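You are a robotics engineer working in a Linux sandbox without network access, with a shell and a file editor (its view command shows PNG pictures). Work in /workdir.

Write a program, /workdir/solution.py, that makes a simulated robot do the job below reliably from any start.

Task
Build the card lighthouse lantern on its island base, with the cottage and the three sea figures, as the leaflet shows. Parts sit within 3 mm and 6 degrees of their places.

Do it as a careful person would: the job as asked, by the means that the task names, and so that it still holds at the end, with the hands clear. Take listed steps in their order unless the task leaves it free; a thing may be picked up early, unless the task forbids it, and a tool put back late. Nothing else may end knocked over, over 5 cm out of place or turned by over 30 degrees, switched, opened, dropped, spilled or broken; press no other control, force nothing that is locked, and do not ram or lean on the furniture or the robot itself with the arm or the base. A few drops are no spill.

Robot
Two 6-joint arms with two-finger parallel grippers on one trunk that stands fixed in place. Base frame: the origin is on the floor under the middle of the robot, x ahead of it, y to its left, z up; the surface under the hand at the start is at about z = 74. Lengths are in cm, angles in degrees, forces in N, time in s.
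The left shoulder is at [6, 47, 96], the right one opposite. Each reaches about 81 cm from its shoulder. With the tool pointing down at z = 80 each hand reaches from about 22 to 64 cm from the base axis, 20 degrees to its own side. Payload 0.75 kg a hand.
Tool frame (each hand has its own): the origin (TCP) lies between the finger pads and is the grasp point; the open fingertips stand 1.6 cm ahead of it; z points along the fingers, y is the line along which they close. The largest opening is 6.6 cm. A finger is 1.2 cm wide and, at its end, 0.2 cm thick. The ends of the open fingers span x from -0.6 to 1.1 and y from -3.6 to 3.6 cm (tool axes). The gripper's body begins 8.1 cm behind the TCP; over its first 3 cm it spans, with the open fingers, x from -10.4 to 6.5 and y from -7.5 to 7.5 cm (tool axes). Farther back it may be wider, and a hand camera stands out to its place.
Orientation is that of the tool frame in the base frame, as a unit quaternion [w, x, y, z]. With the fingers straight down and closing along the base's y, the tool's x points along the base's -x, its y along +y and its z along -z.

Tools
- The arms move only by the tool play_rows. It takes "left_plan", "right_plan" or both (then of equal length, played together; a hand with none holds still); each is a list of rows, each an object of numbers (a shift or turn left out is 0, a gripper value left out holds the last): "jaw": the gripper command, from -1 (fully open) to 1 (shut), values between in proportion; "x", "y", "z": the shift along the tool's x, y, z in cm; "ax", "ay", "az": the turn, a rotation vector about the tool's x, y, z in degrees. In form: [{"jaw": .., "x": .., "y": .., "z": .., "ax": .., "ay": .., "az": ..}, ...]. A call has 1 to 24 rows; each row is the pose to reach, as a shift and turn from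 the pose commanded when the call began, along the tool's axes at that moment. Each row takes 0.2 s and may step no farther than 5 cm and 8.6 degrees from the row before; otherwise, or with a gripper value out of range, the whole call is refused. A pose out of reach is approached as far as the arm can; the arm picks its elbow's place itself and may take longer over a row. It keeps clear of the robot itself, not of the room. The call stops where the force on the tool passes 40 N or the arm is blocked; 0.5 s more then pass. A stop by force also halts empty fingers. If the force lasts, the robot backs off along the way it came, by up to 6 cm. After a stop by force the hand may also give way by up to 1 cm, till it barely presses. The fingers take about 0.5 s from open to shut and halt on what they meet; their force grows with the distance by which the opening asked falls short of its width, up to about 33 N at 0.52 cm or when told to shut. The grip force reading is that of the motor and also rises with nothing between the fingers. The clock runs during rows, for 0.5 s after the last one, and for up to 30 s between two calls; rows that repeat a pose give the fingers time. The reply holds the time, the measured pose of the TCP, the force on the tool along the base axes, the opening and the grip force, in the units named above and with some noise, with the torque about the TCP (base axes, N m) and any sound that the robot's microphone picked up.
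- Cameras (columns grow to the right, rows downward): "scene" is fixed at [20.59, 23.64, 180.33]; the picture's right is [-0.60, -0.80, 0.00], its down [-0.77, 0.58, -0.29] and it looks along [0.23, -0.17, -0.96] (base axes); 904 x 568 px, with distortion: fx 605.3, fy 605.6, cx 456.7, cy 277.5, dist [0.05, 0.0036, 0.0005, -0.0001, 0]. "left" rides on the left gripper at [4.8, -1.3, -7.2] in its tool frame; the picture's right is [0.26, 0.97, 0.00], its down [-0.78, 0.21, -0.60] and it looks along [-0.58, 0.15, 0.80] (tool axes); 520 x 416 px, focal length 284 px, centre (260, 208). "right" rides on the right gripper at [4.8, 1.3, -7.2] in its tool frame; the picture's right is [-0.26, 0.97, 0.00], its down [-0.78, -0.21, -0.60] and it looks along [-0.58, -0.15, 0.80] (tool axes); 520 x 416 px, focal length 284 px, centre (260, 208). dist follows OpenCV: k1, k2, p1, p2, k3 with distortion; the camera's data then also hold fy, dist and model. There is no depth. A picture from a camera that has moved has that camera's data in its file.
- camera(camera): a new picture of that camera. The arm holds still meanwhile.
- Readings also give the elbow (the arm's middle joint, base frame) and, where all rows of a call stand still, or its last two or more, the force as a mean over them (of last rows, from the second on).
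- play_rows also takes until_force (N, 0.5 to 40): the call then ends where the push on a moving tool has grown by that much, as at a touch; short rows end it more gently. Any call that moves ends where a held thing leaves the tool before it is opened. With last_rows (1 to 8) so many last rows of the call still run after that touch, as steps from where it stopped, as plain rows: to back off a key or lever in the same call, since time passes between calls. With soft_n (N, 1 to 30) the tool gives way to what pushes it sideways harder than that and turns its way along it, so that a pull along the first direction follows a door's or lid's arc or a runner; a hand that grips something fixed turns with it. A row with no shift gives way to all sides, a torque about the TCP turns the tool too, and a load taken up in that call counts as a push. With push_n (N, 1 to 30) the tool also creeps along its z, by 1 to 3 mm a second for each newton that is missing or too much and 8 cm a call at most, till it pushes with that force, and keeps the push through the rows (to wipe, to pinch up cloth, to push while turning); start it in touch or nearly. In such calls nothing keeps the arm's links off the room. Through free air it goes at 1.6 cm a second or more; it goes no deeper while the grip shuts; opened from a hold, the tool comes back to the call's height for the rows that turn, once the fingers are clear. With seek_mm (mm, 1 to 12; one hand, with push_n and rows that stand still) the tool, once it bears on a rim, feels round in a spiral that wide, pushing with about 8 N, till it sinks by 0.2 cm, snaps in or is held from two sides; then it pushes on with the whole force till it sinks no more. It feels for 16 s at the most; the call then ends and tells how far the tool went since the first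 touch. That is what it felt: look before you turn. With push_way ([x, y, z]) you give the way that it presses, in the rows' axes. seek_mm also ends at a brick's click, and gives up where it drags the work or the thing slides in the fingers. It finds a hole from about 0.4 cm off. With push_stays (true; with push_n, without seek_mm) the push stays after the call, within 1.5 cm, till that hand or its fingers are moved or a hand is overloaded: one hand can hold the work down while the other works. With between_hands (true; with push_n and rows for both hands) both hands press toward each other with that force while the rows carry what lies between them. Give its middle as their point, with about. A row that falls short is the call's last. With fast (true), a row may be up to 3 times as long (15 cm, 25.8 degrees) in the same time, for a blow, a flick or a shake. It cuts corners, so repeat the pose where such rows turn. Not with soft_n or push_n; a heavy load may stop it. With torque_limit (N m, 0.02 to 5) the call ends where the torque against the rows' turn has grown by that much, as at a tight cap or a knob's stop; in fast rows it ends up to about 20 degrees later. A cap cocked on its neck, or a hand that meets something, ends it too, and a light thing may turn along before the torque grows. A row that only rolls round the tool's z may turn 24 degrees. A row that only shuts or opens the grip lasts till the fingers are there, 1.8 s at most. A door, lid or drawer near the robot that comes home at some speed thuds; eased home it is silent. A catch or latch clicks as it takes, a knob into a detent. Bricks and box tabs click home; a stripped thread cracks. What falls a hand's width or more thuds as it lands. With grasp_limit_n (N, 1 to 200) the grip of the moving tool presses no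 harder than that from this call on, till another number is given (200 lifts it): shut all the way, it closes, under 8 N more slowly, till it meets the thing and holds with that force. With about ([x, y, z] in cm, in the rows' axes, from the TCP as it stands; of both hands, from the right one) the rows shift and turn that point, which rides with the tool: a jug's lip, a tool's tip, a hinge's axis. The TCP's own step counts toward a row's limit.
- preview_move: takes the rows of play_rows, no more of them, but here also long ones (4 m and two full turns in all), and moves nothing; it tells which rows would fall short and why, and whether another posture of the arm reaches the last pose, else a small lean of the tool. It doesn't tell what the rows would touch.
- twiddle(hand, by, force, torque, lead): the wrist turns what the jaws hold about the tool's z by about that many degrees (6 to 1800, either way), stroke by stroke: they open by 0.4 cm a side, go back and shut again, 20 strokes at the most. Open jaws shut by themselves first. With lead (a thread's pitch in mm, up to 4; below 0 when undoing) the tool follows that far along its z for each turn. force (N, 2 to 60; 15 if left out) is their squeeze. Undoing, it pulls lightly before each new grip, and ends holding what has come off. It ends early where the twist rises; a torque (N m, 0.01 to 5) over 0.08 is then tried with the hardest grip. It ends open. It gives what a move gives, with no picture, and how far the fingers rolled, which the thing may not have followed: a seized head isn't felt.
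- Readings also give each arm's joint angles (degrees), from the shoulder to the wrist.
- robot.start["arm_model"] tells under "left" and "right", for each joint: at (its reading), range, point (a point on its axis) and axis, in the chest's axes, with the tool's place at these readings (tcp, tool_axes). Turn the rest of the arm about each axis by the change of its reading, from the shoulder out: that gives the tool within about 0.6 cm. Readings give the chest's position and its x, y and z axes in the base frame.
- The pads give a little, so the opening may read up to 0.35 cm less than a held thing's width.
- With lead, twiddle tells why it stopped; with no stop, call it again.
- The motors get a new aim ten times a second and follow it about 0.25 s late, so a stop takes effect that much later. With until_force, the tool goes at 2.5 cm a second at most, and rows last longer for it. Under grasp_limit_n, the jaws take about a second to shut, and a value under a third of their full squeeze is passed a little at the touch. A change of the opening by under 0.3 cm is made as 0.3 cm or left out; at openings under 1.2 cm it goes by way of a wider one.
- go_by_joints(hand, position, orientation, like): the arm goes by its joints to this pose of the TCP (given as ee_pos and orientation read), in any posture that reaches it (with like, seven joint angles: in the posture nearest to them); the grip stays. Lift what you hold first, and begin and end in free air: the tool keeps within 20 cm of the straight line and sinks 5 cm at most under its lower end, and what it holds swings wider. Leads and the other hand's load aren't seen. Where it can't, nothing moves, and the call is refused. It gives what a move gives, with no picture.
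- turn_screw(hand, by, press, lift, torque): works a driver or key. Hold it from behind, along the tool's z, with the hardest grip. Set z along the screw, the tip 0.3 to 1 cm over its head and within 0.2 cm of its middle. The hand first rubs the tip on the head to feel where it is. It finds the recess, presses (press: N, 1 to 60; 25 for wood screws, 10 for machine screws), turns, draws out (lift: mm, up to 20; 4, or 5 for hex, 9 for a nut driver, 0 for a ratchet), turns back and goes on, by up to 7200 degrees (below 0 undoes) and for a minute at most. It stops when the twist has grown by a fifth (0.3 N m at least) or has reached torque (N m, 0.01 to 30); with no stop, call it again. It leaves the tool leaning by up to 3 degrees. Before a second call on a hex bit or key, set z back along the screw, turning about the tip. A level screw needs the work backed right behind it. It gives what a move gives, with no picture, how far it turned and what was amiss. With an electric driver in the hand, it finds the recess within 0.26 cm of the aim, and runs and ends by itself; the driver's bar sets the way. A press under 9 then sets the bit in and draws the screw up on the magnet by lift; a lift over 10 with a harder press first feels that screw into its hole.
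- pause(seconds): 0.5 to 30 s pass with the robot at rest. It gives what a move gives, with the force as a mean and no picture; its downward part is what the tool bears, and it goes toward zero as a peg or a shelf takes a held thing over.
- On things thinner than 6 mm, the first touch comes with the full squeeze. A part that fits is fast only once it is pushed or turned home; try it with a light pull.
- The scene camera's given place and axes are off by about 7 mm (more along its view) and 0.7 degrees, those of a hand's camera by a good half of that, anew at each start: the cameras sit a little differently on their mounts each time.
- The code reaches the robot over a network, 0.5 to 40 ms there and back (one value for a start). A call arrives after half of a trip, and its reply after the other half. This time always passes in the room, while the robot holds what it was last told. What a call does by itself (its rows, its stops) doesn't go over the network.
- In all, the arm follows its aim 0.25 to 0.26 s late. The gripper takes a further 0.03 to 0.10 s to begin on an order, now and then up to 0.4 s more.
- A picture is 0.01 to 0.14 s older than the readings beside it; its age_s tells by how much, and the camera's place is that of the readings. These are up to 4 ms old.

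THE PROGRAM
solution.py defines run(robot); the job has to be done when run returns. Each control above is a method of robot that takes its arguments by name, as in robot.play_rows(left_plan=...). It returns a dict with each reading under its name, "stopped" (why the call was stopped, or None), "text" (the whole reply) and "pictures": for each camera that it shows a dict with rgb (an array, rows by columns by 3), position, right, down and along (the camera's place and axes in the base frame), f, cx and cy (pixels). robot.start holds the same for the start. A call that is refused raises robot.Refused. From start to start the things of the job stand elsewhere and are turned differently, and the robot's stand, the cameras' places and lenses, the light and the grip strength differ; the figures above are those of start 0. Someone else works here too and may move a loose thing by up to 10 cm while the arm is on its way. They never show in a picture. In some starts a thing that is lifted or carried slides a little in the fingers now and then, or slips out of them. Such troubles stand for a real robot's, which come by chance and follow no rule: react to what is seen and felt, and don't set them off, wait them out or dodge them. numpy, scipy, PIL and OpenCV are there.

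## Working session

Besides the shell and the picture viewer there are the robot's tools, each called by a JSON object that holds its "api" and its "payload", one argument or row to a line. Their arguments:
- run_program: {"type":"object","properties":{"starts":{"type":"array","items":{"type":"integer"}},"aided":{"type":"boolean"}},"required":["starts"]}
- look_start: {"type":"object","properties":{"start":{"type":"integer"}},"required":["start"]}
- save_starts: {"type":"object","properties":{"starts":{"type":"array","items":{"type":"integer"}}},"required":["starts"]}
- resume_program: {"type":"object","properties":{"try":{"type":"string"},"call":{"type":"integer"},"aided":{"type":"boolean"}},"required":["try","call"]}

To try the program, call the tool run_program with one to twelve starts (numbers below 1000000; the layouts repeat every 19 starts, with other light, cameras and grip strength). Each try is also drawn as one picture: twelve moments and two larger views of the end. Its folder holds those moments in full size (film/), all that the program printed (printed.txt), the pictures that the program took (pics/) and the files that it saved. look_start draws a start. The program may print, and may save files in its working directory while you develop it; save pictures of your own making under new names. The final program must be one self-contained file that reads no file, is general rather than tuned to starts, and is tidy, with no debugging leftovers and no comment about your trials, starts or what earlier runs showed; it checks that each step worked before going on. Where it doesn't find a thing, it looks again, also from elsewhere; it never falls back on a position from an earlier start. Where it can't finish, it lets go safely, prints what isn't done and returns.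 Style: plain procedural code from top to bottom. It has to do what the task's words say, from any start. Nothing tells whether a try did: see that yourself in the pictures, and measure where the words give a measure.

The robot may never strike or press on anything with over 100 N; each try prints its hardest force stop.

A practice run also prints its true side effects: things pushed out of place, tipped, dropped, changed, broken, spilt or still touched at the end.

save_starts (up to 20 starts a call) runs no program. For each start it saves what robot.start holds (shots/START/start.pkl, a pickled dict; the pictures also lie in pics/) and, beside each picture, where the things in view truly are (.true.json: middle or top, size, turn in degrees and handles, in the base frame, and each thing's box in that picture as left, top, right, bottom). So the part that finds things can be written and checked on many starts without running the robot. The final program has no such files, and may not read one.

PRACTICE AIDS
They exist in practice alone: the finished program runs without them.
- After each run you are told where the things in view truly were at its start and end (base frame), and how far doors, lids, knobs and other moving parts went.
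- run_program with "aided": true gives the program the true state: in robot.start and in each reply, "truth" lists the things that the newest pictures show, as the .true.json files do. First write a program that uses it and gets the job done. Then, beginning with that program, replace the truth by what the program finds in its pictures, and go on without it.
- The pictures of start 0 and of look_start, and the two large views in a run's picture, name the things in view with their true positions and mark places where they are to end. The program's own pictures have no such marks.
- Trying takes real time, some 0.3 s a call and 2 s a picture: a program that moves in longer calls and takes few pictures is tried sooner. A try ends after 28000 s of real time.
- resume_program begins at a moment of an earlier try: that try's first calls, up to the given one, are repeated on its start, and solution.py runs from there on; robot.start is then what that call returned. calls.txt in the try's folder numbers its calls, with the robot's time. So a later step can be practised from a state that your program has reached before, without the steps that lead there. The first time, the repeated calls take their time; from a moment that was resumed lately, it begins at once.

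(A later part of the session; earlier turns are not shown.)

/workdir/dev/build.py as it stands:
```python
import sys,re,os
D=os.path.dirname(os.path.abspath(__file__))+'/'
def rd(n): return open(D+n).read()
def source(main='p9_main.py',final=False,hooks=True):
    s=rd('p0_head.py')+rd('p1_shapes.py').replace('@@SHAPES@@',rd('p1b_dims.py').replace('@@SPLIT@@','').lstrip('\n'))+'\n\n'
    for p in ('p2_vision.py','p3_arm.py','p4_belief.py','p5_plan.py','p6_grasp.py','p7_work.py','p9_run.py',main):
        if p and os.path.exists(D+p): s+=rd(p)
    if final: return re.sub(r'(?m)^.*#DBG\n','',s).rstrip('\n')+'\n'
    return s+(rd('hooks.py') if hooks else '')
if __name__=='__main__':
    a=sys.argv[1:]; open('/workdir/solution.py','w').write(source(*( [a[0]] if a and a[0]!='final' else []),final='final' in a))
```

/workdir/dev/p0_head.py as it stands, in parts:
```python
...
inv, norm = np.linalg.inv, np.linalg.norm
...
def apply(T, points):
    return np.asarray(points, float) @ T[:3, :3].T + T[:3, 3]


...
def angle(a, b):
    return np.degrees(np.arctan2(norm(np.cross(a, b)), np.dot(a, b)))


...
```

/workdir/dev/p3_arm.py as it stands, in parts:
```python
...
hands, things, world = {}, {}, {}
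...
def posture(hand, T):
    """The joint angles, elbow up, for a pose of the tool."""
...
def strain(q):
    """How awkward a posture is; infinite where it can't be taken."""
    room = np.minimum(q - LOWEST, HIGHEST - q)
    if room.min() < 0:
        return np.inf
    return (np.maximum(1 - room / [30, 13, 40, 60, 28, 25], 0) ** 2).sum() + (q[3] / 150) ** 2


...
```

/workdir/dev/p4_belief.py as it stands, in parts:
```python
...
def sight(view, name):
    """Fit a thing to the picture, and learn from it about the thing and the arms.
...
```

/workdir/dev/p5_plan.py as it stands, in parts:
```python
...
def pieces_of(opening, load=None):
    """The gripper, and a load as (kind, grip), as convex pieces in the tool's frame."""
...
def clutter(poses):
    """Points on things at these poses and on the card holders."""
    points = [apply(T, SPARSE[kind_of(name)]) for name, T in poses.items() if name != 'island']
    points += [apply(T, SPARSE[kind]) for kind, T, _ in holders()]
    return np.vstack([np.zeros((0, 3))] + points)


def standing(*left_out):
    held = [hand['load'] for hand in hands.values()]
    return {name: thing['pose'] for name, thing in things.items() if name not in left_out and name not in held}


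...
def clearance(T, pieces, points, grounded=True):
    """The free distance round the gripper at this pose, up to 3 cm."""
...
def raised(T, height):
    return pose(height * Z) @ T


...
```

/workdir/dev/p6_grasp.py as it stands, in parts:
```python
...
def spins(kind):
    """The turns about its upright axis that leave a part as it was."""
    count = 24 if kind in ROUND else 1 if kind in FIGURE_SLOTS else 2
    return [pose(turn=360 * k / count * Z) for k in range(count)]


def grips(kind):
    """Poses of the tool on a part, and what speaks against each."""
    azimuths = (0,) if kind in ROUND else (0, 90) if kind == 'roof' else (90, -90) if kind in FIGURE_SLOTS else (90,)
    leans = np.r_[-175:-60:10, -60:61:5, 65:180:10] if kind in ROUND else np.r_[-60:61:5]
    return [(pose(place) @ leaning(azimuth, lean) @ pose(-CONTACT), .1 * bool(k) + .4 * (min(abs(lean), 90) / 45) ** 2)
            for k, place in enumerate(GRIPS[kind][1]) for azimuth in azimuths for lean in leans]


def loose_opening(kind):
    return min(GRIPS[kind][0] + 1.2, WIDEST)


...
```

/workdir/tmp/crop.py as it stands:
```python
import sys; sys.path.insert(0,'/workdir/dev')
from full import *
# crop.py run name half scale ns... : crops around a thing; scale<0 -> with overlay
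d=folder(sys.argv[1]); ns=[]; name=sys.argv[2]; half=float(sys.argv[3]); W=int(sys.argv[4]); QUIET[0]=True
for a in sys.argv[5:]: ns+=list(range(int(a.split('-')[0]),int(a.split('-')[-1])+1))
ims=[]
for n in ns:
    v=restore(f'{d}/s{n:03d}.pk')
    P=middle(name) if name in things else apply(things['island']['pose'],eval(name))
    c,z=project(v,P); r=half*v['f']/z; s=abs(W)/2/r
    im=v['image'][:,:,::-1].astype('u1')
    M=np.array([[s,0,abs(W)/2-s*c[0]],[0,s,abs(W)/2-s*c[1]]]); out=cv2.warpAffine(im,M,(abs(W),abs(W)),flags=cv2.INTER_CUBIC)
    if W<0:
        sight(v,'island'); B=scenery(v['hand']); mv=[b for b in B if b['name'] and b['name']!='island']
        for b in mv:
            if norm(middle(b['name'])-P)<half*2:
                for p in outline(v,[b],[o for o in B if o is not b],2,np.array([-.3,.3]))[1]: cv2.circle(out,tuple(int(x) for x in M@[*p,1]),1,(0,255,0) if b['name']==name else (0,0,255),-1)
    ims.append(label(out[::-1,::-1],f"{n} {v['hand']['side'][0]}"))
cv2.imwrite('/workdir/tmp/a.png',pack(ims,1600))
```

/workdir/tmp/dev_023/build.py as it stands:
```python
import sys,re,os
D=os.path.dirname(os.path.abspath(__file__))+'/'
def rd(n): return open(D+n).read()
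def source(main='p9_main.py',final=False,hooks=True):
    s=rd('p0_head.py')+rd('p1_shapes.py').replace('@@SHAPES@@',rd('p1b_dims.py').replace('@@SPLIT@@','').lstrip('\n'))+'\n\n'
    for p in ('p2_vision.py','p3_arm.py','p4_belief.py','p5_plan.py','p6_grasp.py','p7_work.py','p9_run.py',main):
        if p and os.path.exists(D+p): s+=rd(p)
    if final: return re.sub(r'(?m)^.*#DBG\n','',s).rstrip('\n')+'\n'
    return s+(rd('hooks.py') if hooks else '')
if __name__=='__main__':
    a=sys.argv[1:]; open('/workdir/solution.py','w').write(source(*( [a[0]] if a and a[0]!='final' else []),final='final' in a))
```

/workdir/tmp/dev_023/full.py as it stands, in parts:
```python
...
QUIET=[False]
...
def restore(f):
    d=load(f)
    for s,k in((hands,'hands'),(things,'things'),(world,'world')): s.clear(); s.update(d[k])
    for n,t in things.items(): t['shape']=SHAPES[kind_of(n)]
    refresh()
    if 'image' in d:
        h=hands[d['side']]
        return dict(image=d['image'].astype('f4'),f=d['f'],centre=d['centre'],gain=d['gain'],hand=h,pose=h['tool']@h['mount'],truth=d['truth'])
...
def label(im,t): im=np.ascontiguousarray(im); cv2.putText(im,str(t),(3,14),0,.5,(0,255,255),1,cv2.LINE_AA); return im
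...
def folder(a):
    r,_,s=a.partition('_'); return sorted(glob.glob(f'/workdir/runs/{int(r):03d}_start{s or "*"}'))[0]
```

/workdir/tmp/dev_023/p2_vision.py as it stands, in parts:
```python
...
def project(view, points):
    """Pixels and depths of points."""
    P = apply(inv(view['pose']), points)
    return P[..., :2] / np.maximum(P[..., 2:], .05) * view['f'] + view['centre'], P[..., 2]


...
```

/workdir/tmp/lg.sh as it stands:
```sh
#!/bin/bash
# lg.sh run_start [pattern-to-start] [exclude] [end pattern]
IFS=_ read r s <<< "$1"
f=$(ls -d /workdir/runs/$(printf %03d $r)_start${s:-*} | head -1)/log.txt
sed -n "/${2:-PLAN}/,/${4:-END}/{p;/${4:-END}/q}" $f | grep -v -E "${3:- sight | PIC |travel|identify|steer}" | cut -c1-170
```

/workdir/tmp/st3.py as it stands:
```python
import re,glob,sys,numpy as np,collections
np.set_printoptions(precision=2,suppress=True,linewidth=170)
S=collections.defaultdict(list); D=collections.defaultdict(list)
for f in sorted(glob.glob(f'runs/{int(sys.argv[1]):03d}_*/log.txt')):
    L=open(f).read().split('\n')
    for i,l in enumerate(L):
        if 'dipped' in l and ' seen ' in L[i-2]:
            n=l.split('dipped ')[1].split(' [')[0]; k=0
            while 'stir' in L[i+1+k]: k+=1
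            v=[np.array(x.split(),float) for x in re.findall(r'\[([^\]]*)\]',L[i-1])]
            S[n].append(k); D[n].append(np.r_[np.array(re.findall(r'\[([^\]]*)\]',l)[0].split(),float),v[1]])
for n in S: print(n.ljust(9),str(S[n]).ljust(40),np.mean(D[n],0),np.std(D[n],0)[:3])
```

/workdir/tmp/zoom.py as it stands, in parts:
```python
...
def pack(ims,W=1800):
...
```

View /workdir/tmp/a.png

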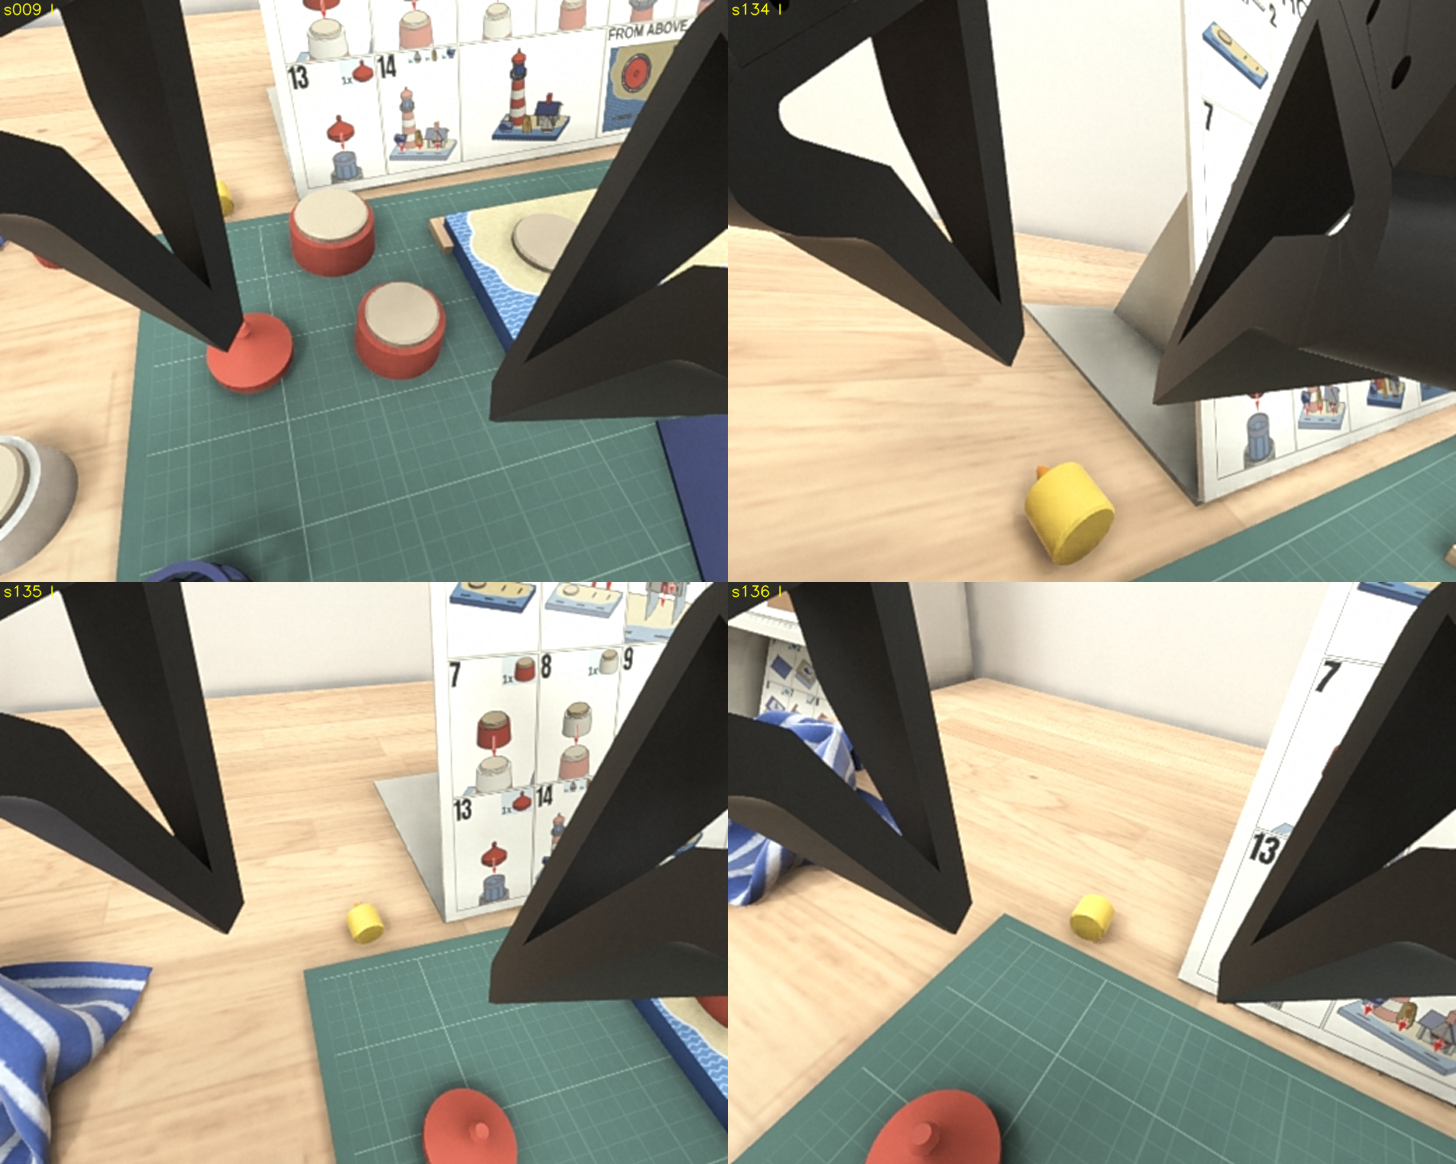

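```bash
cd /workdir; export OMP_NUM_THREADS=1; cat > tmp/d2.py <<'E'
import sys; sys.path.insert(0,'/workdir/dev')
from full import *
d=folder('26_32')
restore(f'{d}/end.pk')
T=things['light']['pose']
h=hands['left']; pieces,points=pieces_of(loose_opening('light')),clutter(standing('light'))
print(h['error'])
for dz in(0,.45):
  for g,c in grips('light'):
    for k,s in enumerate(spins('light')):
        G=raised(T,dz)@s@g
        if G[2,2]>-.35 or abs(G[2,1])>.3: continue
        q=posture(h,G); st=strain(q-h['error'][:6])
        if st<np.inf: print(dz,round(angle(-Z,g[:3,2])),k,q,round(st,2),round(clearance(G,pieces,points),2))
E
python tmp/d2.py
```

```text
[ 0.14 -0.05 -0.28 -1.37 -1.11 -0.56 -0.01 -0.01 -0.02 -0.25  0.47 -0.19 -0.03  0.07 -0.03 -0.11 -0.04 -0.06]
0 155 11 [-26.94  57.41  81.8  121.23  31.18  25.56] 1.0 -5.74
0 155 12 [-29.04  58.97  77.5  105.99  35.37  52.31] 0.63 -5.49
0 145 11 [-24.95  54.7   79.79 100.59  19.96  47.25] 0.83 -3.34
0 145 12 [-27.8   57.07  73.75  81.05  29.71  77.14] 0.35 -3.04
0 135 11 [-22.82  53.83  75.01  51.94  16.33  96.8 ] 0.61 -0.87
0 135 12 [-26.31  57.14  67.11  51.09  31.74 107.08] 0.15 -0.52
0 125 11 [-20.7   55.07  67.24  14.32  25.75 134.96] 0.14 -0.3
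0 125 12 [-24.66  59.61  56.98  28.91  41.62 129.18] 0.16 -0.25
0 115 11 [-18.68  58.91  55.69  -0.02  41.2  149.25] 0.15 -0.25
0 115 12 [-22.96  65.69  41.02  15.82  57.41 142.07] 0.93 0.06
0 105 11 [-16.86  67.06  36.94  -6.42  60.75 154.53] 1.38 -0.19
0 115 0 [-22.63  67.67  36.48  15.3   59.79 -36.76] 1.33 0.05
0 115 23 [-18.31  60.06  52.82  -0.25  42.93 -30.25] 0.2 -0.25
0 125 0 [-24.33  60.44  54.46  27.89  42.96 -49.25] 0.23 0.01
0 125 23 [-20.29  55.6   65.33  13.19  27.02 -43.54] 0.11 -0.3
0 135 0 [-25.99  57.41  65.43  49.29  32.44 -70.59] 0.14 -0.02
0 135 23 [-22.4   53.89  73.74  48.39  16.85 -79.22] 0.57 -0.33
0 145 0 [ -27.52   56.92   72.69   79.07   29.72 -100.38] 0.34 -0.46
0 145 23 [ -24.54   54.38   79.08   98.16   19.5  -129.86] 0.81 -0.85
0 155 0 [ -28.82   58.46   76.98  104.8    34.95 -126.04] 0.6 -2.23
0 155 23 [ -26.57   56.75   81.62  120.51   30.53 -153.28] 1.08 -2.59
0.45 155 11 [-26.94  56.74  82.14 120.75  31.    26.12] 0.98 -5.29
0.45 155 12 [-29.04  58.31  77.84 105.55  35.28  52.85] 0.61 -5.04
0.45 145 11 [-24.95  54.07  80.04  99.55  19.89  48.35] 0.81 -2.89
0.45 145 12 [-27.8   56.46  74.    80.42  29.77  77.86] 0.35 -2.59
0.45 135 11 [-22.82  53.24  75.19  50.86  16.58  97.93] 0.6 -0.42
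0.45 135 12 [-26.31  56.57  67.29  50.61  31.99 107.65] 0.14 -0.07
0.45 125 11 [-20.7   54.53  67.36  14.11  26.16 135.2 ] 0.13 -0.07
0.45 125 12 [-24.66  59.08  57.1   28.69  41.97 129.47] 0.14 -0.01
0.45 115 11 [-18.68  58.42  55.77  -0.02  41.62 149.25] 0.13 0.2
0.45 115 12 [-22.96  65.21  41.11  15.75  57.8  142.2 ] 0.88 0.51
0.45 105 11 [-16.86  66.6   36.99  -6.39  61.16 154.48] 1.32 0.26
0.45 105 23 [-16.53  69.38  31.08  -6.31  64.29 -25.55] 1.78 0.26
0.45 115 0 [-22.63  67.19  36.56  15.24  60.18 -36.64] 1.26 0.5
0.45 115 23 [-18.31  59.57  52.89  -0.24  43.35 -30.25] 0.18 0.2
0.45 125 0 [-24.33  59.92  54.58  27.69  43.31 -48.97] 0.2 0.46
0.45 125 23 [-20.29  55.07  65.43  13.01  27.43 -43.33] 0.1 0.15
0.45 135 0 [-25.99  56.85  65.6   48.82  32.69 -70.04] 0.13 0.43
0.45 135 23 [-22.4   53.32  73.91  47.39  17.12 -78.17] 0.55 0.12
0.45 145 0 [-27.52  56.31  72.93  78.44  29.79 -99.65] 0.33 -0.01
0.45 145 23 [ -24.54   53.76   79.31   97.07   19.45 -128.71] 0.8 -0.4
0.45 155 0 [ -28.82   57.81   77.31  104.34   34.87 -125.48] 0.58 -1.78
0.45 155 23 [ -26.57   56.09   81.94  120.     30.36 -152.69] 1.05 -2.14
```

```bash
cd /workdir; ls -t tmp | head -60 | tr '\n' ' '; echo; ls shots | tr '\n' ' '; ls runs | tr '\n' ' '; cat tmp/ed.py; cat dev/build.py
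```

```text
d2.py a.png d1.py e4.py e3.py q1.py st3.py r1.py dr3.py dr2.py dev_023 st2.py drift.py st1.py undef.py o1.txt o2.txt g3.py g1.py v1.py g2.py b.png cmp.py ed.py i1.py i2.py crop.py sheet.py lg.sh b1.py m2.py p2_old.py col.py k5.py s1.py o1 o2 k4.py l2.py l1.py lay.py plot.py e2.py e1.py k3.py k2.py k1.py w8.pk w8.py w7.py w6.py w5.pk w4.pk w5.py w4.py w3.py w2.pk w2.py w1.pk w1.py 
0 1 10 11 12 13 14 15 16 17 18 2 3 4 5 6 7 8 9 002_start0 003_start0 004_start0 005_start14 006_start14 007_start14 008_start14 009_start14 010_start14 011_start14 012_start14 013_start14 014_start14 014_start3 015_start14 016_start14 017_start14 018_start14 018_start3 019_start1 019_start14 019_start3 020_start0 020_start1 020_start14 020_start3 021_start0 021_start2 021_start5 021_start9 022_start2 022_start3 022_start5 022_start9 023_start21 023_start23 023_start24 023_start25 023_start28 023_start29 023_start30 023_start31 023_start32 023_start37 024_start2 024_start21 025_start22 025_start3 026_start25 026_start32 # Notes (dev)
def sub(f,a,b,n=1):
    f='/workdir/dev/'+f; s=open(f).read(); assert s.count(a)>=1,(f,a); open(f,'w').write(s.replace(a,b,n))
def cut(f,a,b,new):
    f='/workdir/dev/'+f; s=open(f).read(); i=s.index(a); j=s.index(b,i+1) if b else len(s); open(f,'w').write(s[:i]+new+s[j:])
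import sys,re,os
D=os.path.dirname(os.path.abspath(__file__))+'/'
def rd(n): return open(D+n).read()
def source(main='p9_main.py',final=False,hooks=True):
    s=rd('p0_head.py')+rd('p1_shapes.py').replace('@@SHAPES@@',rd('p1b_dims.py').replace('@@SPLIT@@','').lstrip('\n'))+'\n\n'
    for p in ('p2_vision.py','p3_arm.py','p4_belief.py','p5_plan.py','p6_grasp.py','p7_work.py','p9_run.py',main):
        if p and os.path.exists(D+p): s+=rd(p)
    if final: return re.sub(r'(?m)^.*#DBG\n','',s).rstrip('\n')+'\n'
    return s+(rd('hooks.py') if hooks else '')
if __name__=='__main__':
    a=sys.argv[1:]; open('/workdir/solution.py','w').write(source(*( [a[0]] if a and a[0]!='final' else []),final='final' in a))
```

```bash
cd /workdir; export OMP_NUM_THREADS=1; python tmp/st3.py 26; grep -E "plumb|  in |left .* True" runs/026_start32/log.txt | cut -c1-170 | head -60
```

```text
gable a   [6, 1]                                   [-0.05 -0.02 -0.23 -0.01 -0.22  0.04 -0.07 -0.24  0.14] [0.06 0.04 0.09]
gable b   [0, 0]                                   [-0.01 -0.03 -0.27 -0.02 -0.04  0.03  0.02 -0.14  0.08] [0.04 0.06 0.23]
wall a    [1, 0]                                   [-0.01  0.01 -0.15 -0.01 -0.16  0.05 -0.01 -0.18 -0.02] [0.07 0.04 0.16]
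wall b    [0, 0]                                   [ 0.04  0.06 -0.01 -0.01 -0.07  0.15 -0.04 -0.14 -0.04] [0.04 0.04 0.12]
roof      [12, 9, 9]                               [-0.04 -0.06 -0.44 -0.01 -0.4  -0.04  0.   -0.08 -0.06] [0.01 0.   0.05]
drum1     [3, 1]                                   [ 0.02 -0.01 -0.22 -0.01 -0.17  0.01 -0.07 -0.1  -0.01] [0.03 0.05 0.01]
drum2     [1]                                      [ 0.06  0.02 -0.25 -0.01 -0.22  0.05 -0.11 -0.13  0.3 ] [0. 0. 0.]
drum3     [0]                                      [ 0.03  0.13 -0.52 -0.03 -0.08  0.06 -0.12 -0.04  0.07] [0. 0. 0.]
drum4     [1]                                      [-0.05 -0.02 -0.24 -0.01 -0.19  0.02 -0.03 -0.21  0.  ] [0. 0. 0.]
drum5     [2]                                      [ 0.05  0.03 -0.2   0.01 -0.2   0.03 -0.03  0.    0.06] [0. 0. 0.]
gallery   [3]                                      [-0.01  0.   -0.21 -0.02 -0.21  0.1  -0.11 -0.19  0.27] [0. 0. 0.]
71|158|160   in gable a [-0.07 -0.12 -0.06] [48.68 53.90 56.91 -31.07 49.20 -112.39] ([55.0, -4.3, 79.1], -180.0, 90)
76|165|166   left gable a True [0.05 -0.08 0.03] 0.32 ([55.0, -4.4, 79.1], -180.0, 90)
111|216|210   in gable b [-0.04 0.01 -0.02] [43.95 46.64 69.90 -28.20 44.31 -115.69] ([54.9, -9.9, 79.1], 180.0, 90)
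116|222|215   left gable b True [0.00 -0.03 0.02] 0.49 ([54.9, -9.9, 79.1], 180.0, 90)
160|271|276   in wall a [-0.07 0.04 0.00] [28.57 59.61 46.00 40.93 59.11 -75.30] ([56.8, -7.1, 79.9], -90.0, 90)
165|278|283   left wall a True [0.05 -0.09 0.01] 2.57 ([56.9, -7.2, 78.5], -90.0, 88)
216|338|361   in wall b [-0.06 -0.09 -0.01] [34.48 56.46 49.70 24.40 60.50 -61.29] ([53.1, -7.0, 78.5], -91.0, 89)
221|345|369   left wall b True [0.03 0.07 -0.00] 0.15 ([53.0, -7.1, 78.5], -90.0, 91)
266|400|436   in roof [-0.08 -0.00 -0.04] [45.18 48.42 57.40 -22.22 54.60 58.30] ([55.1, -7.0, 82.7], -91.0, 0)
271|406|443   left roof True [0.08 0.08 -0.02] 1.35 ([55.0, -7.0, 82.6], -90.0, 0)
271|406|444 PLAN drum1 0.24 left 30.00 True [54.81 4.42 76.46]
304|445|486   plumb drum1 [0.02 -0.03 -0.00]
304|445|486   in drum1 [0.02 -0.03 -0.02] [-40.14 52.75 61.40 -5.10 37.41 13.41] ([54.7, 4.3, 78.1], -77.0, 0)
308|450|495   left drum1 True [-0.03 0.03 0.03] 0.56 ([54.7, 4.3, 78.1], -76.0, 0)
308|450|495 PLAN drum2 0.25 left 30.00 True [54.77 4.46 79.07]
343|493|537   plumb drum2 [-0.07 0.01 -0.00]
343|493|537   in drum2 [-0.10 0.04 -0.20] [-37.51 50.13 62.70 -17.00 40.24 -146.90] ([54.7, 4.2, 80.9], -178.0, 1)
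348|499|546   left drum2 True [0.05 0.04 0.00] 0.25 ([54.7, 4.2, 80.7], -178.0, 0)
348|499|547 PLAN drum3 0.30 left 30.00 True [54.79 4.40 81.67]
387|548|605   plumb drum3 [-0.07 0.01 -0.00]
387|548|605   in drum3 [-0.09 -0.00 -0.06] [-40.48 49.33 56.41 -2.00 47.30 6.29] ([54.9, 4.3, 83.4], 90.0, 1)
392|554|613   left drum3 True [-0.03 -0.03 0.02] 0.42 ([54.9, 4.3, 83.3], 90.0, 0)
392|554|614 PLAN drum4 0.26 left 30.00 True [54.88 4.45 84.29]
431|601|656   plumb drum4 [-0.15 -0.00 -0.00]
432|603|658   plumb drum4 [0.10 -0.07 -0.00]
433|604|661   plumb drum4 [-0.07 0.14 -0.00]
434|604|663   in drum4 [0.22 -0.09 -0.01] [-40.94 46.86 57.19 -0.33 48.29 5.59] ([54.7, 4.4, 86.0], 28.0, 0)
439|609|668   left drum4 True [0.00 0.05 -0.00] 0.31 ([54.7, 4.4, 85.9], 28.0, 0)
439|609|669 PLAN drum5 0.31 left 30.00 True [54.75 4.51 86.88]
475|650|712   plumb drum5 [0.08 -0.18 -0.00]
476|652|718   plumb drum5 [-0.05 -0.01 -0.00]
476|652|718   in drum5 [-0.12 0.12 -0.10] [-41.19 45.17 54.90 0.90 51.52 3.19] ([54.8, 4.3, 88.6], 130.0, 1)
481|658|724   left drum5 True [-0.07 -0.03 0.01] 0.30 ([54.8, 4.3, 88.5], 130.0, 0)
481|658|724 PLAN gallery 0.36 left 40.00 True [54.84 4.47 89.48]
521|706|787   plumb gallery [-0.08 -0.04 -0.00]
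521|706|787   in gallery [-0.04 -0.00 -0.05] [-37.15 39.48 66.86 -19.40 39.69 -147.12] ([54.8, 4.3, 90.6], 32.0, 1)
525|712|803   left gallery True [0.05 0.01 0.00] 0.35 ([54.8, 4.3, 90.5], 31.0, 0)
525|712|804 PLAN light 1.39 left 30.00 True [54.87 4.44 90.40]
535|731|827 PLAN light inf left 175.00 True [54.87 4.44 90.40]
535|731|833 PLAN light inf left 175.00 True [54.87 4.44 90.40]
535|731|840 PLAN light inf left 175.00 True [54.87 4.44 90.40]
535|731|847 PLAN light inf left 175.00 True [54.87 4.44 90.40]
535|731|854 PLAN light inf left 175.00 True [54.87 4.44 90.40]
535|731|860 PLAN light inf left 175.00 True [54.87 4.44 90.40]
535|731|867 PLAN light inf left 175.00 True [54.87 4.44 90.40]
```

```bash
cd /workdir; bash tmp/lg.sh 26_32 "PLAN roof" " sight | PIC |travel|identify|steer|ease" "PLAN drum1"; bash tmp/lg.sh 26_25 "PLAN roof" " sight | PIC |travel|identify|steer|ease" "PLAN drum1" | tail -32; cat tmp/lay.py | head -30
```

```text
221|345|369 PLAN roof 0.65 right 30.00 True [54.94 -7.00 80.12]
230|360|379    descent [0.01 -0.02 0.13]
231|361|379    descent [-0.00 -0.06 0.05]
232|362|379    descent [0.10 -0.04 0.11]
233|362|380    descent [0.09 0.02 0.05]
233|362|380   grasp miss [0.09 0.02 0.05 0.20 -0.17 0.24] ([37.9, 2.8, 77.4], -23.0, 0)
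234|367|386   gripped roof 1.56
236|373|392   watch 3.20 [-1.98 15.06 9.25] 1
242|379|400   seen roof [0.22 0.55 -3.14] [0.79 -0.03 -0.43] ([55.2, -7.2, 87.2], -90.0, 1)
253|391|412   seen roof [0.03 -0.03 0.00] [-0.20 0.02 -0.07] ([55.0, -7.0, 84.1], -91.0, 0)
254|392|413   dipped roof [-0.02 -0.06 -0.46]
255|393|416     stir 0 [-0.07 -0.29 -1.12]
256|394|418     stir 1 [-0.02 -0.34 -1.09]
257|394|420     stir 2 [0.01 -0.15 -1.10]
258|395|422     stir 3 [0.03 0.25 -1.03]
259|396|424     stir 4 [-0.01 0.47 -0.97]
260|397|426     stir 5 [-0.22 0.12 -1.05]
261|397|428     stir 6 [-0.06 -0.31 -1.00]
262|398|430     stir 7 [0.17 -0.66 -0.84]
263|399|432     stir 8 [0.59 -0.32 -0.43]
264|400|434   lowered roof [0.01 -0.06 -0.06]
266|400|436   in roof [-0.08 -0.00 -0.04] [45.18 48.42 57.40 -22.22 54.60 58.30] ([55.1, -7.0, 82.7], -91.0, 0)
271|406|443   left roof True [0.08 0.08 -0.02] 1.35 ([55.0, -7.0, 82.6], -90.0, 0)
271|406|444 PLAN drum1 0.24 left 30.00 True [54.81 4.42 76.46]
337|888|1120     stir 6 [-0.31 -0.34 -1.01]
338|888|1122     stir 7 [0.11 -0.48 -0.90]
339|889|1124     stir 8 [0.48 -0.08 -0.84]
340|890|1126     stir 9 [0.43 0.06 -0.84]
341|891|1128     stir 10 [0.07 0.54 -0.79]
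342|891|1130     stir 11 [-0.54 0.25 -0.89]
345|892|1133   seen roof [-0.71 0.26 -0.39] [1.45 2.64 0.62] ([50.6, -12.2, 84.4], -91.0, 4)
350|897|1139   seen roof [0.02 -0.03 0.01] [0.09 -0.14 0.18] ([49.9, -12.1, 84.0], -90.0, 2)
351|899|1140   dipped roof [-0.05 -0.07 -0.37]
352|899|1142     stir 0 [-0.21 -0.38 -1.01]
353|900|1144     stir 1 [-0.06 -0.29 -0.96]
354|901|1146     stir 2 [0.03 -0.23 -0.93]
355|902|1148     stir 3 [0.31 0.34 -0.81]
356|902|1150     stir 4 [0.17 0.36 -0.84]
357|903|1152     stir 5 [-0.12 0.16 -0.88]
358|904|1154     stir 6 [-0.31 -0.29 -0.94]
359|905|1155     stir 7 [-0.04 -0.59 -0.85]
360|905|1157     stir 8 [0.36 -0.22 -0.75]
361|906|1159   lowered roof [0.09 -0.37 -0.58]
362|907|1161     stir 0 [-0.26 -0.48 -0.58]
363|908|1163     stir 1 [-0.26 -0.51 -0.49]
364|909|1166     stir 2 [0.14 -0.07 -0.40]
365|910|1168     stir 3 [0.00 0.26 -0.24]
366|910|1170     stir 4 [-0.16 0.53 -0.23]
367|911|1172     stir 5 [-0.45 0.34 -0.23]
368|912|1174     stir 6 [-0.33 -0.25 -0.26]
369|913|1176     stir 7 [-0.07 -0.51 -0.26]
370|913|1178     stir 8 [0.28 -0.30 -0.07]
373|916|1185   lowered roof [-0.05 -0.07 -0.24]
373|916|1185   in roof [-0.05 -0.07 -0.24] [40.49 40.92 68.21 -2.06 62.89 -138.18] ([49.8, -12.1, 82.8], -91.0, 4)
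378|921|1191   left roof True [0.06 0.08 0.01] 0.92 ([50.0, -12.1, 82.6], -90.0, 0)
378|921|1191 PLAN drum1 0.26 left 30.00 True [49.52 -1.06 76.46]
import json,glob,pickle,numpy as np
NAME={'widest tower drum':'d1','wide tower drum':'d2','medium tower drum':'d3','narrow tower drum':'d4','narrowest tower drum':'d5','tower gallery':'gal','battery tea light':'li','lantern glazing':'glz','lantern dome':'dome','cottage roof':'roof','cottage gable':'gab','cottage wall':'wall','whale figure':'wh','seahorse figure':'sea','boat figure':'boat'}
for s in range(19):
    T={}
    for f in glob.glob(f'shots/{s}/pics/*.true.json'):
        j=json.load(open(f)); j=j if isinstance(j,list) else j.get('things',j)
        for t in j:
            T[(NAME.get(t['name'],t['name']),tuple(t['centre']))]=t
    r=pickle.load(open(f'shots/{s}/start.pkl','rb'))
    g=[c for (n,c) in T if n=='gab']
    print(s,'sh',np.round(np.add(r['arm_model']['left']['point'][1],r['chest position']),1),np.round(np.add(r['arm_model']['right']['point'][1],r['chest position']),1),'gab',sorted(g))
    print('   ',' '.join(f"{n}({c[0]:.0f},{c[1]:.0f}{'' if not t['tilt'] else ',T%d'%t['tilt']}{',y%d'%t['yaw'] if n=='roof' else ''})" for (n,c),t in sorted(T.items()) if n not in('gab','wall','wh','sea','boat')))
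print(list(T.values())[0])
```

```bash
cd /workdir; export OMP_NUM_THREADS=1; awk -F'|' '$1>=228 && $1<=272' runs/026_start32/log.txt | grep PIC | cut -c1-40 | tr '\n' ';'; for r in 023_start21 023_start23 023_start24 023_start28 023_start29 023_start30 023_start31 023_start37 024_start2 024_start21 025_start22 025_start3; do echo "== $r"; sed -n '/PLAN roof/,/left roof/{p;/left roof/q}' runs/$r/log.txt | grep -E "dipped|stir|lowered| in roof" | cut -d' ' -f2- | tr -s ' ' | cut -c1-40 | tr '\n' ';' | cut -c1-700; echo; done
```

```text
229|358|377 PIC 55 right [1.12 1.11 1.17;241|379|399 PIC 56 right [1.18 1.18 1.24;242|379|399 PIC 57 left [1.10 1.09 1.10];252|391|410 PIC 58 right [1.19 1.17 1.24;253|391|411 PIC 59 left [1.17 1.15 1.18];265|400|435 PIC 60 right [1.18 1.17 1.23;266|400|436 PIC 61 left [1.16 1.16 1.17];270|406|442 PIC 62 right [0.90 0.89 0.94;271|406|442 PIC 63 left [1.07 1.06 1.08];== 023_start21

== 023_start23

== 023_start24

== 023_start28

== 023_start29

== 023_start30

== 023_start31
 dipped roof [0.04 0.05 -0.00]; in roof [0.06 0.04 0.00] [38.72 40.18 7;

== 023_start37

== 024_start2

== 024_start21

== 025_start22

== 025_start3
```

```bash
cd /workdir; export OMP_NUM_THREADS=1; python tmp/crop.py 26_32 roof 6.5 390 55 56 57 58 59 61 62 63; for r in 023_start21 023_start23 023_start24 023_start28 023_start29 023_start30 023_start37 022_start2 022_start5 021_start0; do echo "== $r"; grep -E "(dipped|lowered| in|left) roof" runs/$r/log.txt | cut -d' ' -f2- | tr -s ' ' | cut -c1-48 | tr '\n' ';' | cut -c1-500; echo; done
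```

```text
== 023_start21
 sight left roof 0.82 90 [0.00 -0.01 -0.01 0.01 ; sight left roof 0.89 106 [-0.07 0.01 -0.11 -1.1; sight left roof 0.97 39 [0.11 0.04 -0.13 -1.42 ; sight left roof 0.70 97 [-0.17 -0.14 0.03 -0.48; sight left roof 0.20 23 [-0.02 -0.05 0.01 0.06 ; sight left roof 0.80 96 [-0.07 0.04 0.02 -0.99 ; sight left roof 0.31 39 [-0.01 -0.08 0.01 -0.15; sight left roof 0.87 102 [-0.07 0.08 0.01 -0.49; sight left roof 0.87 113 [-0.11 0.01 -0.03 -0.5; dipped roof [0.05 0.01 -0.00]; sight left roof 0.81 102 [-

== 023_start23
 sight left roof 0.89 94 [-0.01 0.04 0.02 0.39 0; sight left roof 0.89 104 [0.06 0.10 0.01 0.31 1; sight left roof 0.82 85 [-0.02 -0.05 -0.22 0.74; sight left roof 0.54 48 [0.03 -0.00 0.02 0.06 -; sight left roof 0.66 63 [0.02 0.01 -0.17 0.30 -; sight left roof 0.77 79 [-0.00 -0.05 0.03 1.58 ; sight left roof 0.75 77 [-0.02 -0.05 0.08 -0.09; sight left roof 0.35 39 [0.03 0.01 0.06 0.12 0.; sight left roof 0.80 80 [-0.02 -0.01 0.10 -0.33; sight left roof 0.83 85 [-0.06 -0.01 0.04 -0.24; dipped ro

== 023_start24
 sight left roof 0.90 112 [-0.00 -0.01 -0.01 -0.; sight left roof 0.90 78 [-0.15 0.26 0.30 0.10 -; sight left roof 0.90 88 [-0.03 0.06 -0.07 -1.43; sight left roof 0.72 72 [-0.04 -0.02 -0.01 0.33; dipped roof [-0.08 -0.04 -0.85]; dipped roof [0.15 0.05 -0.05]; sight left roof 0.85 88 [0.01 -0.02 0.05 -0.10 ; in roof [0.11 0.08 -0.07] [46.21 48.23 58.72 -2; sight left roof 0.90 97 [0.02 -0.00 -0.13 0.33 ; left roof True [-0.02 0.08 0.02] [1.06 -0.53 -0;

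== 023_start28
 sight left roof 1.00 31 [-0.04 -0.01 -0.00 -0.0; sight left roof 0.88 80 [0.06 -0.04 -0.24 0.48 ; sight left roof 0.72 74 [0.02 -0.03 0.06 0.56 -; dipped roof [-0.14 -0.13 -0.93]; dipped roof [0.01 0.41 -0.58]; sight left roof 0.26 26 [0.01 -0.00 -0.00 0.06 ; sight left roof 0.78 74 [0.04 0.01 -0.19 0.13 -; in roof [-0.02 0.64 -0.19] [45.40 47.98 59.91 -; sight left roof 0.79 86 [-0.02 0.04 -0.05 -1.87; left roof True [-0.09 0.34 -0.06] [-1.79 0.20 -; sight left roof 0.85 114 [-0.10 0.11 0.10 -

== 023_start29
 sight left roof 0.89 111 [0.00 -0.00 -0.00 0.00; sight left roof 0.88 84 [-0.01 -0.02 -0.31 0.23; sight left roof 0.68 61 [-0.02 -0.02 0.03 0.26 ; dipped roof [-0.10 -0.03 -0.79]; dipped roof [-0.10 0.50 -0.53]; sight left roof 0.89 90 [-0.01 -0.05 0.15 0.00 ; in roof [-0.05 0.08 0.14] [44.84 46.86 62.26 -2; sight left roof 0.77 80 [-0.05 0.04 -0.17 -0.98; left roof True [0.07 -0.03 -0.05] [1.84 0.10 -0;

== 023_start30
 sight left roof 0.97 39 [-0.04 0.00 -0.00 0.25 ; sight left roof 0.80 101 [-0.08 -0.00 -0.18 0.6; sight left roof 0.30 36 [-0.08 0.04 -0.10 -0.10; sight left roof 0.80 92 [-0.05 0.13 -0.04 -1.96; sight left roof 0.53 66 [0.04 -0.00 0.06 0.10 -; sight left roof 0.86 106 [-0.01 0.09 -0.07 -0.4; sight left roof 0.35 36 [0.00 0.00 -0.02 0.18 0; sight left roof 0.73 89 [-0.01 0.01 -0.16 1.78 ; sight left roof 0.27 29 [-0.02 -0.01 -0.01 0.19; sight left roof 0.78 112 [-0.05 -0.04 0.09 0.91; dipped ro

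== 023_start37
 sight left roof 0.92 74 [0.01 -0.03 -0.02 -0.11; sight left roof 0.78 73 [0.04 0.08 -0.26 -0.88 ; sight left roof 0.43 40 [-0.03 0.01 -0.12 0.12 ; sight left roof 0.48 42 [-0.01 -0.03 0.10 0.20 ; sight left roof 0.64 48 [0.06 0.05 -0.20 -0.34 ; sight left roof 0.55 53 [0.01 0.01 0.04 -0.11 -; sight left roof 0.57 53 [-0.02 0.05 -0.12 -0.33; sight left roof 0.78 69 [0.03 0.03 -0.29 -0.23 ; dipped roof [-0.16 -0.21 -1.05]; dipped roof [0.22 0.05 -0.19]; sight left roof 0.71 65 [0.13 -0.00 0.02 0.

== 022_start2
 sight left roof 0.85 112 [-0.00 0.04 0.04 0.07 ; sight left roof 0.92 98 [-0.06 0.05 -0.08 -1.34; sight left roof 1.00 49 [0.05 0.04 -0.03 -1.18 ;

== 022_start5
 sight left roof 0.90 90 [-0.00 0.00 0.01 -0.07 ; sight left roof 0.87 76 [-0.08 0.13 0.20 -0.64 ;

== 021_start0
 sight left roof 0.93 87 [-0.00 0.03 0.00 0.75 0; sight left roof 0.83 80 [0.03 0.08 -0.27 -1.19 ; sight left roof 0.31 27 [-0.06 0.02 -0.08 0.16 ; dipped roof [-0.03 0.17 0.02]; sight left roof 0.80 82 [0.01 0.01 -0.02 -0.24 ; in roof [-0.06 0.20 0.05] [51.77 55.26 47.90 -3; sight left roof 0.87 104 [0.02 -0.00 -0.13 0.25; left roof [0.02 -0.07 0.01] [-1.08 0.58 -1.36] ;
```

View /workdir/tmp/a.png

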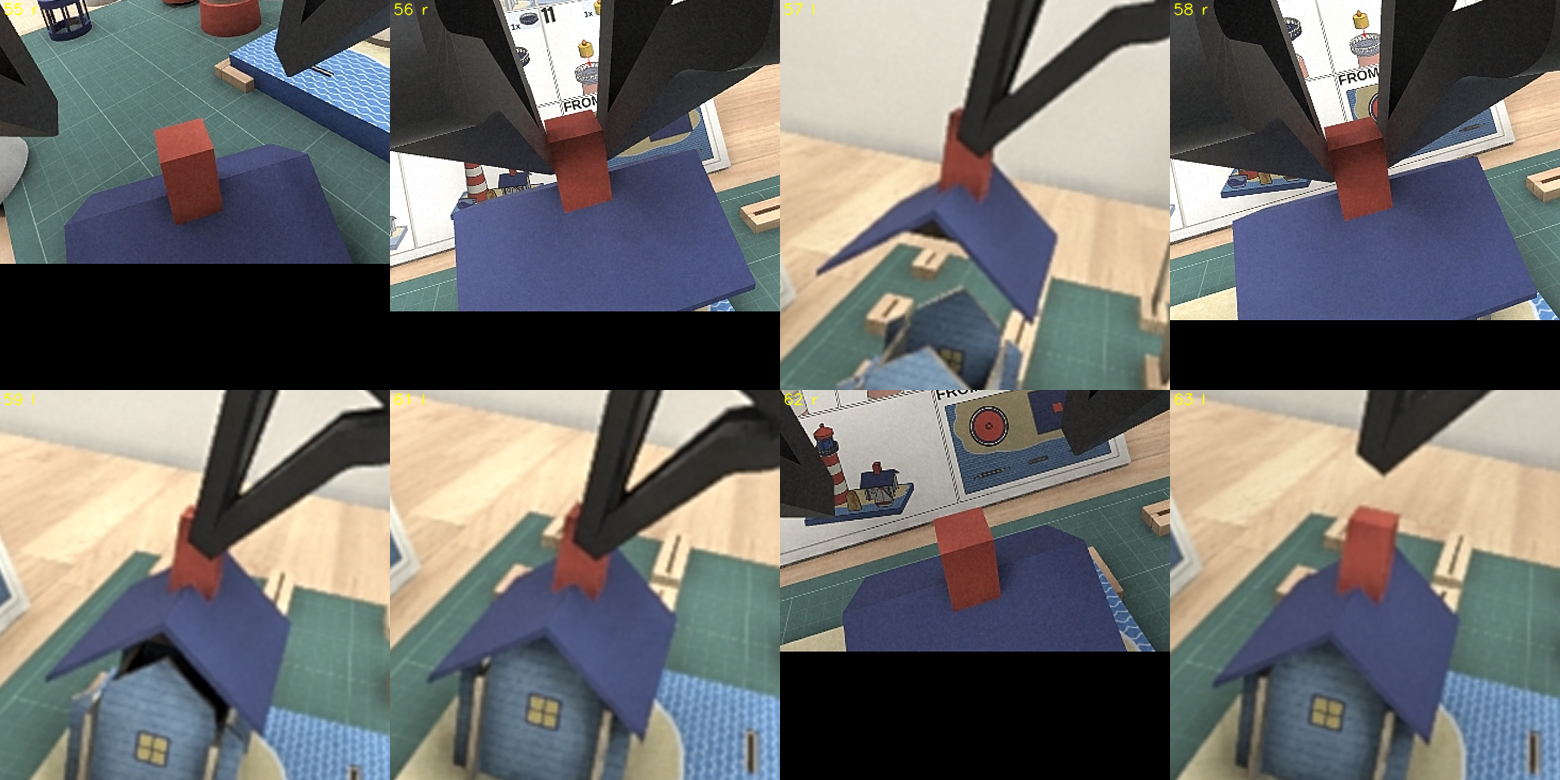

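```bash
cd /workdir; export OMP_NUM_THREADS=1; cat > tmp/d3.py <<'E'
import sys; sys.path.insert(0,'/workdir/dev')
from full import *
QUIET[0]=True
ims=[]
import re
cands=[]
for d in sorted(glob.glob('/workdir/runs/02[0-6]_start*')):
    L=open(d+'/log.txt').read().split('\n'); on=False
    for l in L:
        if 'PLAN' in l: on='PLAN roof' in l
        if on and ' PIC ' in l:
            n=int(l.split()[2]); f=f'{d}/s{n:03d}.pk'
            if not os.path.exists(f): continue
            try: v=restore(f)
            except Exception as e: continue
            if 'roof' not in things or not any(h['load']=='roof' for h in hands.values()) or v['hand']['load']: continue
            e=apply(inv(things['roof']['pose']),v['pose'][:3,3])
            cands.append((np.degrees(np.arctan2(e[2]-2,abs(e[1]))),abs(e[0]/e[1]),norm(e),f))
cands=[c for c in cands if c[1]<.6]
cands.sort()
for c in cands[:12]:
    print(np.round(c[:3],2),c[3])
    v=restore(c[3]); sight(v,'island'); sight(v,'roof')
    T=things['roof']['pose']; e=apply(inv(T),v['pose'][:3,3]); sg=np.sign(e[1])
    P=apply(T,(0,sg*3.2,1.8)); cc,z=project(v,P); r=2.6*v['f']/z; s=195/r
    im=np.clip((v['image'][:,:,::-1]/255)**.55*255,0,255).astype('u1')
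    M=np.array([[s,0,195-s*cc[0]],[0,s,195-s*cc[1]]]); out=cv2.warpAffine(im,M,(390,390),flags=cv2.INTER_CUBIC)
    ims.append(label(out[::-1,::-1],c[3][14:]))
cv2.imwrite('/workdir/tmp/a.png',pack(ims,1600))
E
python tmp/d3.py
```

```text
[13.92  0.45 20.02] /workdir/runs/023_start30/s073.pk
[14.09  0.46 19.89] /workdir/runs/023_start30/s054.pk
[14.13  0.15 24.53] /workdir/runs/020_start1/s126.pk
[14.61  0.15 24.71] /workdir/runs/021_start5/s059.pk
[14.65  0.12 24.76] /workdir/runs/023_start29/s054.pk
[14.7   0.13 24.67] /workdir/runs/023_start28/s078.pk
[15.05  0.15 24.94] /workdir/runs/021_start9/s074.pk
[15.06  0.15 24.77] /workdir/runs/021_start0/s053.pk
[15.12  0.14 24.66] /workdir/runs/020_start0/s092.pk
[15.13  0.13 24.78] /workdir/runs/023_start28/s066.pk
[15.14  0.15 24.95] /workdir/runs/023_start32/s057.pk
[15.26  0.16 24.93] /workdir/runs/020_start14/s072.pk
```

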